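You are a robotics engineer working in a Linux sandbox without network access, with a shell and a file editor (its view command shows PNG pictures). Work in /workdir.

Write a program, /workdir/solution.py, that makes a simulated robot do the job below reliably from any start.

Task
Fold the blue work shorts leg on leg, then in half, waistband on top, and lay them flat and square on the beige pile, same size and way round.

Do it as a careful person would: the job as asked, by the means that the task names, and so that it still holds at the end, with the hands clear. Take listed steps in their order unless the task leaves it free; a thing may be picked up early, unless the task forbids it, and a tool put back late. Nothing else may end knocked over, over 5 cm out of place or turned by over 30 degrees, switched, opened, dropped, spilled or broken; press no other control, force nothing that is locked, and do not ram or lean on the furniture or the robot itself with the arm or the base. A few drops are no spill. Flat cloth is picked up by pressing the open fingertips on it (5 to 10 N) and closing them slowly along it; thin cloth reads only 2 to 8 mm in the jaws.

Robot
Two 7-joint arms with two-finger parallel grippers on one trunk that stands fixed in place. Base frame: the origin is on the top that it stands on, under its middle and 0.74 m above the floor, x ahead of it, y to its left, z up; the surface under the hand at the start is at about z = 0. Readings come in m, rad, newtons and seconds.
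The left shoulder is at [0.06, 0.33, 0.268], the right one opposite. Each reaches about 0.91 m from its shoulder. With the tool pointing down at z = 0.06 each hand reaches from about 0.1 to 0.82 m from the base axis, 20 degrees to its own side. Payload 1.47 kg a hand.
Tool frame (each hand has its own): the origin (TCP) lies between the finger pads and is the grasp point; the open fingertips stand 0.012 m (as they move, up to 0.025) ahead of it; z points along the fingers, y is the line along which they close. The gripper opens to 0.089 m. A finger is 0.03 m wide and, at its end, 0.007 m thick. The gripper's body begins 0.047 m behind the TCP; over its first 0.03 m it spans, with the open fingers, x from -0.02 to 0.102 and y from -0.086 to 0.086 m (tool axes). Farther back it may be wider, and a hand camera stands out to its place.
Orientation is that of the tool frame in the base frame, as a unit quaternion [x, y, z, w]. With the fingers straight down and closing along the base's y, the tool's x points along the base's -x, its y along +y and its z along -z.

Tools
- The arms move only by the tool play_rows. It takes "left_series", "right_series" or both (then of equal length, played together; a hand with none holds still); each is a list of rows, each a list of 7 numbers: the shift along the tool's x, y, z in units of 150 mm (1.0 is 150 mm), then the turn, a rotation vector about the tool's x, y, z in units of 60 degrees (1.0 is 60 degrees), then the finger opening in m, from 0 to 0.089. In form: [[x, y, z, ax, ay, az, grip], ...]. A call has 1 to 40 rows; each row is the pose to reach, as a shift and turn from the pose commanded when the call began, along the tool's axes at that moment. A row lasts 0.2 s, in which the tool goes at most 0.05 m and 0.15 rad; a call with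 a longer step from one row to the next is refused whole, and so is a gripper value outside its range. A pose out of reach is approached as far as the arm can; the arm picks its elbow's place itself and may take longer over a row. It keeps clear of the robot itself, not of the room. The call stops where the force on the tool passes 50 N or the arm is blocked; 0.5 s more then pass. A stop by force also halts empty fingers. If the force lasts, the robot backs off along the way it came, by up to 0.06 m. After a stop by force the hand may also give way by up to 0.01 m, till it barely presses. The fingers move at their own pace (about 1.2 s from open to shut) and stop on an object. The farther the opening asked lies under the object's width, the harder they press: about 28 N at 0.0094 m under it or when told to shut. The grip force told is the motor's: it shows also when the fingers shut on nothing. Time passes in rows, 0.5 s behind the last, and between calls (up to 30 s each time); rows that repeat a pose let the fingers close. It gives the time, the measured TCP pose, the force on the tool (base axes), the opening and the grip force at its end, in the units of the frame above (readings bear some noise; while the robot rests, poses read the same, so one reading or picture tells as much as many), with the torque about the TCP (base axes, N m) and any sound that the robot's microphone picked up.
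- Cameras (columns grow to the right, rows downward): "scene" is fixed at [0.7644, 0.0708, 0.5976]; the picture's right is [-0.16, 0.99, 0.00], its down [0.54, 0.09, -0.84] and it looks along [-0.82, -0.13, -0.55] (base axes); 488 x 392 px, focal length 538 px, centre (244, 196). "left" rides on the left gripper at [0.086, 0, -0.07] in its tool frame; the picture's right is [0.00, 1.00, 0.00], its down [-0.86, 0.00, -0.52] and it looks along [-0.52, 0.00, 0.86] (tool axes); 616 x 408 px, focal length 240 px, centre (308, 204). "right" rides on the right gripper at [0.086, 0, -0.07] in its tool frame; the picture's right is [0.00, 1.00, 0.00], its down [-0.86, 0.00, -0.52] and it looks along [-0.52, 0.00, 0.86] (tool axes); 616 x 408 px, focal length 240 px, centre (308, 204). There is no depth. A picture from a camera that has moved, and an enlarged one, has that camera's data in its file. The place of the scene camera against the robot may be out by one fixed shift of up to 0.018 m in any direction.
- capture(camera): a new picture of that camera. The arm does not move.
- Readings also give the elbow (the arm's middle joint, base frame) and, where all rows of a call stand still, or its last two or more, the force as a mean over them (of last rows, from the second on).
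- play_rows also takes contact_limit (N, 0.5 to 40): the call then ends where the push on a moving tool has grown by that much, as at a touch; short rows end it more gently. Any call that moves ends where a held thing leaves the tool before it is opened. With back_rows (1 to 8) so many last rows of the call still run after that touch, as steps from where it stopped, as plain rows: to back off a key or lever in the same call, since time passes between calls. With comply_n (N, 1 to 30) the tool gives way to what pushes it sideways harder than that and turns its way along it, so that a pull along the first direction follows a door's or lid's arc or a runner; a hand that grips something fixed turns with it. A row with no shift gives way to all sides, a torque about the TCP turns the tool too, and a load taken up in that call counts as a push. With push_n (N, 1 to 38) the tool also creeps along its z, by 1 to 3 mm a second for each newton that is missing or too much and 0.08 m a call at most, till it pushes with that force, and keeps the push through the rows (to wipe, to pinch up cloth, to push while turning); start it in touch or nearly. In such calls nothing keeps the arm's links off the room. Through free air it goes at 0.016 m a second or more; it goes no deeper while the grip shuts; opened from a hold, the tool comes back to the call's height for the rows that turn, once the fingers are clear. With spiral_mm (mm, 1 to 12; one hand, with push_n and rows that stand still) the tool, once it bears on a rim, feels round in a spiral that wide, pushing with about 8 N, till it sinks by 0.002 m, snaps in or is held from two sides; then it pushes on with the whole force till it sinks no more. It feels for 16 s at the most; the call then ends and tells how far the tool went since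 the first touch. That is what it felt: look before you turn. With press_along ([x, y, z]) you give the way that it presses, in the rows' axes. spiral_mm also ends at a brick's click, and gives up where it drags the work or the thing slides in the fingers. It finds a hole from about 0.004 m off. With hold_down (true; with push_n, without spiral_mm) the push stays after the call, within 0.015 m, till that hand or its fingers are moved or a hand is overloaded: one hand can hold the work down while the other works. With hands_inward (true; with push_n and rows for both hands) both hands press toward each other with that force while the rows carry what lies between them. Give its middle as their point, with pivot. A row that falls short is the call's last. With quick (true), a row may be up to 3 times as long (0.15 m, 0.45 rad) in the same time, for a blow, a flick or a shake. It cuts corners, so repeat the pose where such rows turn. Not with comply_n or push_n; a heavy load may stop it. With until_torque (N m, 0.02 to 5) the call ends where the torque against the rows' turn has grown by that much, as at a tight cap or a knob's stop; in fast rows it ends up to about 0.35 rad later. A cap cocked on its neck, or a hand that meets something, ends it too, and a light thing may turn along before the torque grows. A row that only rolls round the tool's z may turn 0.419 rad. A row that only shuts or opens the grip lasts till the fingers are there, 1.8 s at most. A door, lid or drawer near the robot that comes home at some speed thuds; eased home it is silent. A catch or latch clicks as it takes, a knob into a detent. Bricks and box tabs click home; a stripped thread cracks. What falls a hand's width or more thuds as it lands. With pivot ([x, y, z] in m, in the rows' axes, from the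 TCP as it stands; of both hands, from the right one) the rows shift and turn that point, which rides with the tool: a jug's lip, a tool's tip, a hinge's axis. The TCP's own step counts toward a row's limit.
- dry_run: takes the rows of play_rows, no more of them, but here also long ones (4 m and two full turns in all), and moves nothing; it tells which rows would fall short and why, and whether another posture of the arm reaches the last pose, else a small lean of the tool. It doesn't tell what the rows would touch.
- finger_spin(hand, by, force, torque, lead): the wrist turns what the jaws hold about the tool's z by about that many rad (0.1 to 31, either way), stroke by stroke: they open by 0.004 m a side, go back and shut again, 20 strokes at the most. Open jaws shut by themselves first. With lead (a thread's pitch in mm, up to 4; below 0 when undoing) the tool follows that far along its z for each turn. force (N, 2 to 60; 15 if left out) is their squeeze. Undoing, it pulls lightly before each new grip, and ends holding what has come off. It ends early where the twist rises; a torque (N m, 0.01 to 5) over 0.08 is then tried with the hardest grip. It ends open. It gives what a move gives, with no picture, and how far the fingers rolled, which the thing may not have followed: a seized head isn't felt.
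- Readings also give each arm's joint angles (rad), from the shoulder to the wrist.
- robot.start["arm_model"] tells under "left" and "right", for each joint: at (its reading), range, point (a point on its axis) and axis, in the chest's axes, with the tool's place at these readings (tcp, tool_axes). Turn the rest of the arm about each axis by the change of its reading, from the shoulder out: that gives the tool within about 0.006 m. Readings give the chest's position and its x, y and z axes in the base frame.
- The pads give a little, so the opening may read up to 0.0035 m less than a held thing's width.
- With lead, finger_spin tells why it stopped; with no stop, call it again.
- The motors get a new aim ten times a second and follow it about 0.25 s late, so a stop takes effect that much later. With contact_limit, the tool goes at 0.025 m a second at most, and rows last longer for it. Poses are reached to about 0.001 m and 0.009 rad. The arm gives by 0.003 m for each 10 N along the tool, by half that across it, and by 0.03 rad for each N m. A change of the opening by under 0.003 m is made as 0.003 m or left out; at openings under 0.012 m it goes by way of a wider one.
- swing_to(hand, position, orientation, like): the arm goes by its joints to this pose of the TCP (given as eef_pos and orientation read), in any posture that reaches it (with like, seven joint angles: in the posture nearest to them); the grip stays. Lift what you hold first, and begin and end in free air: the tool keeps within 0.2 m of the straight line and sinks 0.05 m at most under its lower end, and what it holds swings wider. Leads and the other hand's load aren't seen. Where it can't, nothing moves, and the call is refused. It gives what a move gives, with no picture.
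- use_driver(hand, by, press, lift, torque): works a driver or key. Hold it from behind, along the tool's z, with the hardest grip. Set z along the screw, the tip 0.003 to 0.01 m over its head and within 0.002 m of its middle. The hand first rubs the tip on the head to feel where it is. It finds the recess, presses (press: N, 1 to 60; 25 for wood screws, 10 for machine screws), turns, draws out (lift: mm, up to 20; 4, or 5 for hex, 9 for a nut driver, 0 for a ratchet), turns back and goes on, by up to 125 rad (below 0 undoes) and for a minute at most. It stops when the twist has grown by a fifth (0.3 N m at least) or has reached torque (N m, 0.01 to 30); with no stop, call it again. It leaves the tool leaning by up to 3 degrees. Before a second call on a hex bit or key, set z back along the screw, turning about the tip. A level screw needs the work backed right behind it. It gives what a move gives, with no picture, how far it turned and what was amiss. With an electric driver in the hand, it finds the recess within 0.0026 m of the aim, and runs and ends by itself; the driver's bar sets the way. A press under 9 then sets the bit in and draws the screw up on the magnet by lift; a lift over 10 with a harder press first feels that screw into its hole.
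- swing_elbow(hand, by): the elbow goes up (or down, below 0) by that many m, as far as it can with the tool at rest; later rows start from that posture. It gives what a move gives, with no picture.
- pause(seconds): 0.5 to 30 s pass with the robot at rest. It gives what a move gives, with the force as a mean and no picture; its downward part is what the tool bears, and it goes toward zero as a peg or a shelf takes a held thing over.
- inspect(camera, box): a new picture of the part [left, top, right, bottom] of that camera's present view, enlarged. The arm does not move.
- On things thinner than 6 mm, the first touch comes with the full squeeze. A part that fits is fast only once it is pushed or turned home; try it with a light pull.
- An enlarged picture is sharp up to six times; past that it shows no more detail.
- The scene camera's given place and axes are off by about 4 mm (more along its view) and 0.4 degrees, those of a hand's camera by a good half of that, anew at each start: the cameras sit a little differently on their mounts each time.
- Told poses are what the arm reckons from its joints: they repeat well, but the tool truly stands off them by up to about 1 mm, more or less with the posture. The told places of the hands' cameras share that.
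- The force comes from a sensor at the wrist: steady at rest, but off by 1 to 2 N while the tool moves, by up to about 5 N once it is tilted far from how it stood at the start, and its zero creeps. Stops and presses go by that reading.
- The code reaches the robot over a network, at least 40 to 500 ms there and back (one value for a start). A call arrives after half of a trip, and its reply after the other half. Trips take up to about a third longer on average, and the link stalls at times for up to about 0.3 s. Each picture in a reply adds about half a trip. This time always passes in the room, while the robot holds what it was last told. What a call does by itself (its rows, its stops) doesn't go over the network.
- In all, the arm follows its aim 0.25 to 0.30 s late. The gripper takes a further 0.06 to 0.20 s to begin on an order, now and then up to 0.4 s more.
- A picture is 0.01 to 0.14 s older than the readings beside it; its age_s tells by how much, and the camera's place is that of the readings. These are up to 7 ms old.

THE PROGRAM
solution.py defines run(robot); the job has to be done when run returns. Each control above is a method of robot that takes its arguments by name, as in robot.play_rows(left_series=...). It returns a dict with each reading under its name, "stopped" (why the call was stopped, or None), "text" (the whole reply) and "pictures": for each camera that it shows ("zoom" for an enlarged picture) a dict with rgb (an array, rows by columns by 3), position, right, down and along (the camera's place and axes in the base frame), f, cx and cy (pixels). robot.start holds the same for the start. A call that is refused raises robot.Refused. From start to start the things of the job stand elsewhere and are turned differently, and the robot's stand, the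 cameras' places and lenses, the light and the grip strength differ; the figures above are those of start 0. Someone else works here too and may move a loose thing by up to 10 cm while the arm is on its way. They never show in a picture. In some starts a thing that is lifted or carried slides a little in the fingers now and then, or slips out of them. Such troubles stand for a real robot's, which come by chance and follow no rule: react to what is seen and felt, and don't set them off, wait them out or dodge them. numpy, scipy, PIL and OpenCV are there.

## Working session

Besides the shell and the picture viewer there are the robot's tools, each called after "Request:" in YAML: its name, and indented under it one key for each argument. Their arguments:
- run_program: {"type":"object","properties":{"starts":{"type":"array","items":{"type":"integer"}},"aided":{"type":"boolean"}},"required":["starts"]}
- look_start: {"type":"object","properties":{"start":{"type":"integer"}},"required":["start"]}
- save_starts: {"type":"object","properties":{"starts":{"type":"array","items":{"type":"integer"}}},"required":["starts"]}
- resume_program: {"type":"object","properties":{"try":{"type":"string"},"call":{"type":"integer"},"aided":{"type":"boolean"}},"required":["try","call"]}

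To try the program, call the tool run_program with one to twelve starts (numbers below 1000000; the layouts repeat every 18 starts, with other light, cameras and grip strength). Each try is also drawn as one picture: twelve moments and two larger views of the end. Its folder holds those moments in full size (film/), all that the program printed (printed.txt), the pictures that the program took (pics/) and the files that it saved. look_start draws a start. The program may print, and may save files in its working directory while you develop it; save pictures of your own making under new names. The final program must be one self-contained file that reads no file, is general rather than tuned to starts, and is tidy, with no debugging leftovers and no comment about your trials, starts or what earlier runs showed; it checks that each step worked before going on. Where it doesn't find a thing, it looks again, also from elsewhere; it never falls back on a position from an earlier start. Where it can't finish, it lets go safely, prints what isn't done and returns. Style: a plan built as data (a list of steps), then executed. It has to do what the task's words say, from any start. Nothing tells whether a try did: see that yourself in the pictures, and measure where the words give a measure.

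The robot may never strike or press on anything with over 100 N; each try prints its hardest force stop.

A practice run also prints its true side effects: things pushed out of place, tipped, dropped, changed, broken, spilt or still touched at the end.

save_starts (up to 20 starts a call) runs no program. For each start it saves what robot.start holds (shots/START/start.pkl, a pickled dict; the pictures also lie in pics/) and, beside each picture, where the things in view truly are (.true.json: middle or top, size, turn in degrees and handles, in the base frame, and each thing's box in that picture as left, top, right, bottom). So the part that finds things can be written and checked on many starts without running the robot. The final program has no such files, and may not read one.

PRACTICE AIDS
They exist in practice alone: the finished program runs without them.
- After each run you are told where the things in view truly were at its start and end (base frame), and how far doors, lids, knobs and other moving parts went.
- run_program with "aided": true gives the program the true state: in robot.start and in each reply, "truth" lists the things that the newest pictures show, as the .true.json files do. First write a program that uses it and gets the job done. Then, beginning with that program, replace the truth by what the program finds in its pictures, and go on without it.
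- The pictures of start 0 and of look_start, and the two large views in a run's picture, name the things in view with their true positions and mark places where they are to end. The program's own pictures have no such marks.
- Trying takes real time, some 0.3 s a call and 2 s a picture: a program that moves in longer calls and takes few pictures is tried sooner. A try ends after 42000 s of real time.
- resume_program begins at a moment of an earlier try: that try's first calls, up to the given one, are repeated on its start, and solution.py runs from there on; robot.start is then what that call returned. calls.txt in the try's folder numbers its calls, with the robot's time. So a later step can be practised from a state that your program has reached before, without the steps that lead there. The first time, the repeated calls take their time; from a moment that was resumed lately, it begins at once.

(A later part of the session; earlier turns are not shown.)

Request:
run_program:
  starts: [228,230,231,233,217,223]
  aided: true

```text
start 228: the program ran to its end; ended at 399 s after 214 calls; force stops 0; side effects: none; picture: runs/020_start228/film.png
truly, at the start (base frame, m): blue work shorts middle [0.333, -0.112, 0.027], its own corners (two of the hem, then the upper outer ends) [[0.293, -0.07, 0.002], [0.286, -0.194, 0.001], [0.289, -0.137, 0.013], [0.244, -0.102, 0.001]], the middle of its top edge [0.293, -0.249, 0.034], 24% lying open
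truly, at the end (base frame, m): blue work shorts middle [0.389, 0.337, 0.042], its own corners (two of the hem, then the upper outer ends) [[0.298, 0.486, 0.062], [0.314, 0.472, 0.033], [0.262, 0.395, 0.047], [0.242, 0.349, 0.047]], the middle of its top edge [0.256, 0.219, 0.048], 31% lying open; folded beige work shorts middle [0.365, 0.359, 0.024], turned 95.0 degrees; folded beige work shorts middle [0.372, 0.358, 0.008], turned 92.0 degrees
0 s: find the pile and the shorts
15 s: unfold the shorts in the air
90 s: spread them with the waistband flat
trouble: the waistband does not lie flat
124 s: unfold the shorts in the air
trouble: a hand fell short of its place
134 s: unfold the shorts in the air
169 s: spread them with the waistband flat
trouble: the waistband does not lie flat
201 s: unfold the shorts in the air
233 s: spread them with the waistband flat
261 s: lay them flat by the waistband
302 s: fold leg on leg
351 s: fold them in half and lay them on the pile
377 s: check that they lie square on the pile
Done: the shorts lie folded on the pile.

start 230: the program ran to its end; ended at 252 s after 117 calls; force stops 0; side effects: none; picture: runs/020_start230/film.png
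truly, at the start (base frame, m): blue work shorts middle [0.182, -0.078, 0.027], its own corners (two of the hem, then the upper outer ends) [[0.175, -0.02, 0.002], [0.095, -0.116, 0.001], [0.132, -0.071, 0.013], [0.117, -0.017, 0.001]], the middle of its top edge [0.068, -0.164, 0.033], 24% lying open; folded beige work shorts middle [0.507, 0.339, 0.024], turned 40.0 degrees; folded beige work shorts middle [0.509, 0.33, 0.008], turned 38.0 degrees
truly, at the end (base frame, m): blue work shorts middle [0.498, 0.319, 0.043], its own corners (two of the hem, then the upper outer ends) [[0.576, 0.447, 0.034], [0.57, 0.492, 0.031], [0.439, 0.46, 0.049], [0.446, 0.453, 0.049]], the middle of its top edge [0.306, 0.343, 0.056], 31% lying open; folded beige work shorts middle [0.508, 0.339, 0.024], turned 40.0 degrees; folded beige work shorts middle [0.509, 0.33, 0.008], turned 38.0 degrees
0 s: find the pile and the shorts
19 s: unfold the shorts in the air
82 s: spread them with the waistband flat
109 s: lay them flat by the waistband
146 s: fold leg on leg
206 s: fold them in half and lay them on the pile
230 s: check that they lie square on the pile
Done: the shorts lie folded on the pile.

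start 231: the program ran to its end; ended at 253 s after 124 calls; force stops 0; side effects: none; picture: runs/020_start231/film.png
truly, at the start (base frame, m): blue work shorts middle [0.341, -0.372, 0.027], its own corners (two of the hem, then the upper outer ends) [[0.302, -0.33, 0.001], [0.293, -0.454, 0.001], [0.297, -0.396, 0.013], [0.253, -0.361, 0.001]], the middle of its top edge [0.3, -0.509, 0.033], 24% lying open; folded beige work shorts middle [0.326, 0.161, 0.024], turned 78.0 degrees; folded beige work shorts middle [0.328, 0.152, 0.008], turned 76.0 degrees
truly, at the end (base frame, m): blue work shorts middle [0.345, 0.13, 0.042], its own corners (two of the hem, then the upper outer ends) [[0.323, 0.286, 0.033], [0.285, 0.298, 0.041], [0.213, 0.201, 0.053], [0.214, 0.205, 0.058]], the middle of its top edge [0.17, 0.042, 0.057], 31% lying open; folded beige work shorts middle [0.326, 0.161, 0.024], turned 78.0 degrees; folded beige work shorts middle [0.328, 0.152, 0.008], turned 76.0 degrees
0 s: find the pile and the shorts
16 s: unfold the shorts in the air
75 s: spread them with the waistband flat
105 s: lay them flat by the waistband
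152 s: fold leg on leg
198 s: fold them in half and lay them on the pile
226 s: check that they lie square on the pile
Done: the shorts lie folded on the pile.

start 233: the program ran to its end; ended at 413 s after 179 calls; force stops 0; side effects: none; picture: runs/020_start233/film.png
truly, at the start (base frame, m): blue work shorts middle [0.34, -0.195, 0.027], its own corners (two of the hem, then the upper outer ends) [[0.29, -0.166, 0.002], [0.32, -0.287, 0.001], [0.306, -0.231, 0.013], [0.253, -0.211, 0.001]], the middle of its top edge [0.343, -0.337, 0.034], 24% lying open; folded beige work shorts middle [0.345, 0.181, 0.024], turned 89.0 degrees; folded beige work shorts middle [0.353, 0.18, 0.008], turned 86.0 degrees
truly, at the end (base frame, m): blue work shorts middle [0.356, 0.159, 0.042], its own corners (two of the hem, then the upper outer ends) [[0.308, 0.306, 0.033], [0.267, 0.308, 0.038], [0.228, 0.213, 0.045], [0.222, 0.229, 0.055]], the middle of its top edge [0.2, 0.055, 0.055], 30% lying open; folded beige work shorts middle [0.345, 0.181, 0.024], turned 89.0 degrees; folded beige work shorts middle [0.353, 0.18, 0.008], turned 86.0 degrees
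0 s: find the pile and the shorts
17 s: unfold the shorts in the air
84 s: spread them with the waistband flat
trouble: the waistband does not lie flat
116 s: unfold the shorts in the air
156 s: spread them with the waistband flat
185 s: lay them flat by the waistband
trouble: the legs do not lie flat
243 s: lay them flat by the waistband
296 s: fold leg on leg
348 s: fold them in half and lay them on the pile
380 s: check that they lie square on the pile
Done: the shorts lie folded on the pile.

start 217: the program ran to its end; ended at 327 s after 138 calls; force stops 0; side effects: none; picture: runs/020_start217/film.png
truly, at the start (base frame, m): blue work shorts middle [0.359, -0.054, 0.027], its own corners (two of the hem, then the upper outer ends) [[0.335, -0.002, 0.001], [0.289, -0.118, 0.001], [0.31, -0.064, 0.013], [0.279, -0.017, 0.001]], the middle of its top edge [0.278, -0.172, 0.034], 24% lying open; folded beige work shorts middle [0.38, 0.378, 0.024], turned 85.0 degrees; folded beige work shorts middle [0.388, 0.373, 0.008], turned 82.0 degrees
truly, at the end (base frame, m): blue work shorts middle [0.286, -0.181, 0.007], its own corners (two of the hem, then the upper outer ends) [[0.588, -0.239, 0.016], [0.184, 0.177, 0.011], [0.4, -0.233, 0.037], [0.182, -0.47, 0.004]], the middle of its top edge [0.25, -0.353, 0.007], 59% lying open; folded beige work shorts middle [0.38, 0.378, 0.024], turned 85.0 degrees; folded beige work shorts middle [0.388, 0.373, 0.008], turned 82.0 degrees
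0 s: find the pile and the shorts
12 s: unfold the shorts in the air
88 s: spread them with the waistband flat
120 s: lay them flat by the waistband
166 s: fold leg on leg
trouble: the legs do not lie on each other
233 s: unfold the shorts in the air
292 s: spread them with the waistband flat
trouble: the waistband does not lie flat
Not done: spread them with the waistband flat; lay them flat by the waistband; fold leg on leg; fold them in half and lay them on the pile; check that they lie square on the pile

start 223: the program ran to its end; ended at 337 s after 162 calls; force stops 0; side effects: none; picture: runs/020_start223/film.png
truly, at the start (base frame, m): blue work shorts middle [0.257, -0.231, 0.027], its own corners (two of the hem, then the upper outer ends) [[0.221, -0.186, 0.001], [0.205, -0.31, 0.001], [0.212, -0.252, 0.013], [0.17, -0.214, 0.001]], the middle of its top edge [0.208, -0.365, 0.033], 24% lying open; folded beige work shorts middle [0.32, 0.16, 0.024], turned 105.0 degrees; folded beige work shorts middle [0.328, 0.153, 0.008], turned 102.0 degrees
truly, at the end (base frame, m): blue work shorts middle [0.444, -0.285, 0.032], its own corners (two of the hem, then the upper outer ends) [[0.568, -0.228, -0.025], [0.502, -0.222, 0.001], [0.362, -0.253, 0.001], [0.527, -0.403, 0.007]], the middle of its top edge [0.404, -0.352, 0.001], 17% lying open; folded beige work shorts middle [0.32, 0.16, 0.024], turned 105.0 degrees; folded beige work shorts middle [0.328, 0.153, 0.008], turned 102.0 degrees
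truly, parts that move: lift winch crank turns from 0 (shut) to 360 (open) degrees: 0 at the start, 0 to 0 on the way, 0 at the end
0 s: find the pile and the shorts
16 s: unfold the shorts in the air
77 s: spread them with the waistband flat
trouble: the waistband does not lie flat
111 s: unfold the shorts in the air
trouble: the cloth slipped out
135 s: unfold the shorts in the air
176 s: spread them with the waistband flat
trouble: the cloth slipped out
188 s: unfold the shorts in the air
trouble: the hem corners were not found
Not done: unfold the shorts in the air; spread them with the waistband flat; lay them flat by the waistband; fold leg on leg; fold them in half and lay them on the pile; check that they lie square on the pile
```

```bash
cd /workdir; for d in runs/020_*; do echo $d; grep -E "\] (==|corner|hem|strip|edges|covered|TROUBLE|result|fit|place|hips|span|took)|leant|hardest|out of reach" $d/log.txt | cut -c1-150; grep -E "pic s[0-9]*_left_(pile|pat)" $d/log.txt | sed 's/{.*top_z/top/'; done
```

```text
runs/020_start217
[0 t0.0] == look_round
[5 t12.2] == hang_by_hems
[18 t43.1] took 4.0
[18 t43.1] span 0.4699718927765787
[28 t63.3] took 2.8
[28 t63.3] span 0.5805322471663396
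[38 t88.2] took 2.8
[38 t88.2] span 0.6242240383067604
[38 t88.2] == spread_by_hems
[38 t88.2] place 0.5557603022382891 [ 0.19 -0.15] 0.0
[54 t119.8] hips 0.001577239137189096 (array([ 0.522, -0.147]), np.float64(-3.130433738722285))
[54 t119.8] == lay_by_waist
[54 t119.8] hips 0.001577239137189096 (array([ 0.522, -0.147]), np.float64(-3.130433738722285))
[54 t119.8] corner [0.002 0.179]
[54 t119.8] corner [ 0.004 -0.178]
[57 t135.7] place 0.40997678510836977 [ 0.205 -0.   ] -0.3490658503988659
[71 t166.2] hips 0.0018937105521341978 (array([0.166, 0.008]), np.float64(-0.3400164742576095))
[71 t166.2] covered 0.996996996996997 [-0.258  0.262]
[71 t166.2] == fold_legs
[71 t166.2] corner [ 0.006 -0.178]
[71 t166.2] corner [0.011 0.181]
[83 t199.6] hem [ 0.278 -0.265] [0.465 0.298] [0.267 0.259]
[95 t228.7] strip 0.006211109068130298 (array([0.012, 0.007]), np.float64(0.005109027321395843))
[95 t228.7] TROUBLE the legs do not lie on each other
[95 t228.7] == recover
[99 t233.0] hips 0.019204156359544925 (array([0.403, 0.179]), np.float64(-1.541517555974325))
[99 t233.0] == hang_by_hems
[112 t267.2] took 3.6
[112 t267.2] span 0.5575545354492241
[122 t292.0] took 3.6
[122 t292.0] span 0.6241853010124477
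[122 t292.0] == spread_by_hems
[122 t292.0] place 0.5557603022382891 [ 0.19 -0.15] 0.0
[136 t321.8] hips 0.025770805797266157 (array([ 0.403, -0.361]), np.float64(2.0613309154017188))
[136 t321.8] TROUBLE the waistband does not lie flat
runs/020_start223
[0 t0.0] == look_round
[7 t15.8] == hang_by_hems
[23 t49.5] took 3.3
[23 t49.5] span 0.5155496581319786
[36 t76.9] took 4.1000000000000005
[36 t76.9] span 0.6537076487238007
[36 t76.9] == spread_by_hems
[36 t76.9] place 0.7000000000000002 [ 0.145 -0.315] 0.0
[51 t107.8] hips 0.020983364952451972 (array([ 0.277, -0.477]), np.float64(2.586016382678322))
[51 t107.8] TROUBLE the waistband does not lie flat
[51 t107.8] == recover
[54 t110.6] hips 0.019824375619155146 (array([ 0.276, -0.476]), np.float64(2.5877070119436043))
[54 t110.6] == hang_by_hems
[59 t131.0] TROUBLE the cloth slipped out
[59 t131.0] == recover
[63 t135.2] hips 0.01944297872031507 (array([ 0.278, -0.476]), np.float64(2.5896894718859045))
[63 t135.2] == hang_by_hems
[81 t176.2] took 1.1
[81 t176.2] span 0.6665921841726019
[81 t176.2] == spread_by_hems
[81 t176.2] place 0.7000000000000002 [ 0.145 -0.315] 0.0
[82 t182.3] TROUBLE the cloth slipped out
[82 t182.3] == recover
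[84 t188.3] == hang_by_hems
[93 t205.1] took 0.0
[104 t224.6] took 0.0
[114 t245.4] took 0.0
[125 t267.7] took 0.0
[136 t286.4] took 0.0
[146 t307.2] took 0.0
[157 t327.9] took 0.0
[160 t335.2] TROUBLE the hem corners were not found
runs/020_start228
[0 t0.0] == look_round
[7 t14.6] == hang_by_hems
[24 t43.9] took 4.7
[24 t43.9] span 0.45488656827829066
[35 t64.7] took 4.4
[35 t64.7] span 0.6041435342697958
[46 t90.0] took 2.9
[46 t90.0] span 0.6578678438713964
[46 t90.0] == spread_by_hems
[46 t90.0] place 0.6927888408790532 [ 0.19 -0.18] 0.0
[64 t120.7] hips 0.022235188199105783 (array([ 0.337, -0.195]), np.float64(-3.1132305194047483))
[64 t120.7] TROUBLE the waistband does not lie flat
[64 t120.7] == recover
[68 t124.5] hips 0.02230277125394919 (array([ 0.336, -0.194]), np.float64(-3.1075636827142565))
[68 t124.5] == hang_by_hems
[72 t129.1]   .. right hand out of reach, approached as far as the arm can: row 8 (row 8: the arm would meet the other arm; short by 0.014 m and 0.035
[72 t129.1] TROUBLE a hand fell short of its place
[72 t129.1] == recover
[77 t134.2] hips 0.022090393525166393 (array([ 0.338, -0.192]), np.float64(-3.1112602234015405))
[77 t134.2] == hang_by_hems
[94 t168.9] took 2.9
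[94 t168.9] span 0.6360230970648786
[94 t168.9] == spread_by_hems
[94 t168.9] place 0.6927888408790532 [ 0.19 -0.18] 0.0
[111 t197.8] hips 0.023699130838740586 (array([ 0.351, -0.195]), np.float64(-3.0976940080502784))
[111 t197.8] TROUBLE the waistband does not lie flat
[111 t197.8] == recover
[115 t200.6] hips 0.02623973691346413 (array([ 0.329, -0.104]), np.float64(-2.958413189539968))
[115 t200.6] == hang_by_hems
[130 t232.8] took 2.9
[130 t232.8] span 0.6327251931130924
[130 t232.8] == spread_by_hems
[130 t232.8] place 0.6927888408790532 [ 0.19 -0.18] 0.0
[145 t261.2] hips 0.007327926895541004 (array([ 0.536, -0.142]), np.float64(-3.0455601439462106))
[145 t261.2] == lay_by_waist
[145 t261.2] hips 0.007327926895541004 (array([ 0.536, -0.142]), np.float64(-3.0455601439462106))
[145 t261.2] corner [0.004 0.181]
[145 t261.2] corner [ 0.004 -0.186]
[149 t272.8] place 0.3882047262887516 [ 0.25  -0.135] 0.17453292519943295
[164 t301.7] hips 0.002526885265378871 (array([ 0.216, -0.143]), np.float64(0.14747201679850264))
[164 t301.7] covered 0.9964664310954063 [-0.26   0.256]
[164 t301.7] == fold_legs
[164 t301.7] corner [ 0.007 -0.185]
[164 t301.7] corner [0.004 0.187]
[174 t321.0] hem [ 0.171 -0.252] [0.465 0.286] [0.267 0.253]
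[186 t350.6] strip 0.003974169011943918 (array([-0.007,  0.028]), np.float64(-0.06882877346898786))
[186 t350.6] == fold_onto_pile
[186 t350.6] edges 0.0030452167321466323 0.2672400195961391 [0.258 0.243] 0.24292534135546479
[198 t376.8] == check_result
[203 t382.6] fit 0.004660448942105966 0.07153125 0.00235
[203 t382.6] result [ 0.011  0.003 -0.009 -0.007]
[203 t382.6] pic s203_left_pile top': 0.071}
[214 t398.8] pic s214_left_pat top': 0.071}
runs/020_start230
[0 t0.0] == look_round
[8 t18.6] == hang_by_hems
[21 t44.1] took 4.8
[21 t44.1] span 0.5104995396667855
[31 t62.6] took 10.4
[31 t62.6] span 0.5982487609682112
[41 t82.2] took 4.1000000000000005
[41 t82.2] span 0.6250177357483546
[41 t82.2] == spread_by_hems
[41 t82.2] place -0.22018472564982017 [0.145 0.18 ] -0.08726646259971647
[55 t109.0] hips 0.010147849383376503 (array([0.478, 0.173]), np.float64(-3.108024947203752))
[55 t109.0] == lay_by_waist
[55 t109.0] hips 0.010147849383376503 (array([0.478, 0.173]), np.float64(-3.108024947203752))
[55 t109.0] corner [-0.007  0.162]
[55 t109.0] corner [-0.    -0.186]
[58 t118.2] place 0.27276835738977245 [0.235 0.06 ] -0.6108652381980153
[72 t145.7] hips 0.004271663191770461 (array([0.207, 0.08 ]), np.float64(-0.6424779099770959))
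[72 t145.7] covered 1.0 [-0.26   0.257]
[72 t145.7] == fold_legs
[72 t145.7] corner [ 0.014 -0.186]
[72 t145.7] corner [0.007 0.187]
[84 t175.9] hem [ 0.216 -0.238] [0.465 0.295] [0.267 0.257]
[94 t205.5] strip 0.003908155303990683 (array([-0.001,  0.004]), np.float64(-0.04347942455123244))
[94 t205.5] == fold_onto_pile
[94 t205.5] edges 0.004916479224262001 0.2628970312952645 [0.267 0.257] 0.25746815213202656
[102 t230.5] == check_result
[107 t235.8] fit 0.0038687853548888527 0.071725 0.00445625
[107 t235.8] result [-0.006 -0.007 -0.005 -0.004]
[107 t235.8] pic s107_left_pile top': 0.07}
[117 t251.5] pic s117_left_pat top': 0.066}
runs/020_start231
[0 t0.0] == look_round
[7 t15.6] == hang_by_hems
[24 t48.2] took 3.0
[24 t48.2] span 0.47317820110398157
[37 t75.3] took 3.4
[37 t75.3] span 0.6539463051352152
[37 t75.3] == spread_by_hems
[37 t75.3] place 0.6990007593988656 [ 0.145 -0.315] 0.0
[53 t105.3] hips 0.009121352615165591 (array([ 0.473, -0.312]), np.float64(3.1313746687302464))
[53 t105.3] == lay_by_waist
[53 t105.3] hips 0.009121352615165591 (array([ 0.473, -0.312]), np.float64(3.1313746687302464))
[53 t105.3] corner [-0.011  0.135]
[53 t105.3] corner [ 0.004 -0.168]
[57 t117.0] place 0.3389314487518076 [ 0.28  -0.285] 0.08726646259971647
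[76 t152.1] hips 0.004225220750245695 (array([ 0.239, -0.291]), np.float64(0.11107014473296184))
[76 t152.1] covered 1.0 [-0.261  0.253]
[76 t152.1] == fold_legs
[76 t152.1] corner [ 0.01  -0.176]
[76 t152.1] corner [0.025 0.187]
[86 t171.1] hem [ 0.222 -0.255] [0.465 0.292] [0.267 0.252]
[98 t198.2] strip 0.0032856504918773047 (array([-0.008,  0.011]), np.float64(-0.04590672354689662))
[98 t198.2] == fold_onto_pile
[98 t198.2] edges 0.008058043473371811 0.2680963968531032 [0.267 0.252] 0.25150783485649
[107 t226.4] == check_result
[112 t232.8] fit 0.003357479679090214 0.06969375 0.0026375
[112 t232.8] result [ 0.005  0.007 -0.004 -0.014]
[112 t232.8] pic s112_left_pile top': 0.072}
[124 t252.5] pic s124_left_pat top': 0.072}
runs/020_start233
[0 t0.0] == look_round
[7 t17.4] == hang_by_hems
[23 t55.5] took 3.3
[23 t55.5] span 0.4792229230744289
[36 t83.5] took 3.9
[36 t83.5] span 0.6439547266695074
[36 t83.5] == spread_by_hems
[36 t83.5] place 0.7000000000000002 [ 0.145 -0.285] 0.0
[50 t112.6] hips 0.02696814027772949 (array([ 0.255, -0.345]), np.float64(-3.083005964433964))
[50 t112.6] TROUBLE the waistband does not lie flat
[50 t112.6] == recover
[53 t116.5] hips 0.026932558227767998 (array([ 0.256, -0.343]), np.float64(-3.0922422683360207))
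[53 t116.5] == hang_by_hems
[70 t156.3] took 2.4
[70 t156.3] span 0.6778777249622531
[70 t156.3] == spread_by_hems
[70 t156.3] place 0.6976151300624056 [ 0.145 -0.27 ] 0.0
[84 t185.3] hips 0.0028393227774589857 (array([ 0.489, -0.251]), np.float64(-3.0608779857611603))
[84 t185.3] == lay_by_waist
[84 t185.3] hips 0.0028393227774589857 (array([ 0.489, -0.251]), np.float64(-3.0608779857611603))
[84 t185.3] corner [0.002 0.182]
[84 t185.3] corner [ 0.006 -0.179]
[88 t199.9] place 0.32635583269435375 [ 0.28 -0.33] 0.17453292519943295
[106 t238.1] hips 0.01242841380392758 (array([ 0.245, -0.335]), np.float64(0.17369076112090687))
[106 t238.1] covered 0.9318181818181818 [-0.256  0.201]
[106 t238.1] TROUBLE the legs do not lie flat
[106 t238.1] == recover
[110 t243.2] hips 0.012700550702612055 (array([ 0.246, -0.336]), np.float64(0.17087283199610415))
[110 t243.2] corner [ 0.013 -0.179]
[110 t243.2] corner [0.018 0.188]
[110 t243.2] == lay_by_waist
[110 t243.2] hips 0.012700550702612055 (array([ 0.246, -0.336]), np.float64(0.17087283199610415))
[110 t243.2] corner [0.018 0.188]
[110 t243.2] corner [ 0.013 -0.179]
[114 t260.6] place 0.32635583269435375 [ 0.28 -0.33] 0.17453292519943295
[130 t296.2] hips 0.002527890511199922 (array([ 0.248, -0.341]), np.float64(0.15307991196650672))
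[130 t296.2] covered 0.9961685823754789 [-0.263  0.259]
[130 t296.2] == fold_legs
[130 t296.2] corner [ 0.011 -0.183]
[130 t296.2] corner [0.005 0.187]
[140 t318.0] hem [ 0.171 -0.248] [0.465 0.292] [0.267 0.258]
[152 t348.1] strip 0.0028860264117125858 (array([-0.012,  0.016]), np.float64(-0.08546142907380272))
[152 t348.1] == fold_onto_pile
[152 t348.1] edges 0.005547503644583251 0.26160355543952574 [0.267 0.258] 0.25759026349690833
[162 t380.4] == check_result
[167 t388.4] fit 0.0038704086758377817 0.07061875000000001 0.004381250000000001
[167 t388.4] result [-0.006 -0.002  0.002 -0.01 ]
[167 t388.4] pic s167_left_pile top': 0.072}
[179 t411.4] pic s179_left_pat top': 0.068}
```

```bash
cd /workdir; FREE=1 YR="(-0.7,0.6)" COLS=5 python3 dev/tops.py 020 "t_wide,t_waist,t_recover" 0.0033; cp /tmp/m.png /tmp/m1.png;  python3 /tmp/strip.py 020_start217 020_start228 020_start230 020_start231 020_start233 | cut -c1-200
```

```text
020_start217/s070_right_waist.pkl [[0.46, -0.29], [0.377, 0.271], [0.018, 0.187], [0.01, -0.181], [-0.003, -0.003]] 0.034
020_start217/s082_right_legs.pkl [[0.283, -0.274], [0.378, 0.274], [0.01, 0.172], [0.021, 0.097], [-0.007, -0.019]] 0.036
020_start217/s094_right_legs.pkl [[0.409, 0.297], [0.363, 0.285], [0.017, 0.174], [0.038, 0.164], [0.012, 0.012]] 0.05
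020_start228/s163_right_waist.pkl [[0.458, 0.29], [0.384, -0.283], [0.011, -0.194], [0.008, 0.191], [0.002, -0.003]] 0.029
020_start228/s173_right_legs.pkl [[0.458, 0.29], [0.173, -0.263], [0.01, 0.165], [-0.003, 0.18], [-0.005, 0.049]] 0.04
020_start228/s185_right_legs.pkl [[0.445, 0.297], [0.478, 0.295], [0.034, 0.223], [0.003, 0.181], [0.003, 0.051]] 0.025
020_start230/s071_right_waist.pkl [[0.355, -0.248], [0.43, 0.306], [0.013, 0.193], [0.016, -0.183], [-0.006, -0.001]] 0.041
020_start230/s083_right_legs.pkl [[0.214, -0.237], [0.43, 0.302], [0.01, 0.182], [0.027, 0.199], [-0.009, 0.023]] 0.04
020_start230/s093_right_legs.pkl [[0.444, 0.289], [0.427, 0.306], [0.013, 0.181], [0.03, 0.198], [-0.001, 0.018]] 0.049
020_start231/s075_right_waist.pkl [[0.361, -0.288], [0.416, 0.295], [0.034, 0.184], [0.007, -0.174], [-0.008, -0.002]] 0.028
020_start231/s085_right_legs.pkl [[0.22, -0.26], [0.419, 0.295], [0.004, 0.176], [0.003, 0.163], [-0.01, 0.024]] 0.036
020_start231/s097_right_legs.pkl [[0.439, 0.287], [0.413, 0.295], [0.007, 0.176], [0.013, 0.187], [-0.01, 0.022]] 0.041
020_start233/s129_right_waist.pkl [[0.335, -0.275], [0.425, 0.293], [0.001, 0.194], [0.01, -0.177], [-0.002, 0.0]] 0.023
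020_start233/s139_right_legs.pkl [[0.169, -0.248], [0.428, 0.294], [-0.001, 0.185], [0.027, 0.197], [-0.009, 0.029]] 0.042
020_start233/s151_right_legs.pkl [[0.437, 0.294], [0.418, 0.295], [-0.001, 0.184], [0.024, 0.206], [-0.009, 0.031]] 0.033
```

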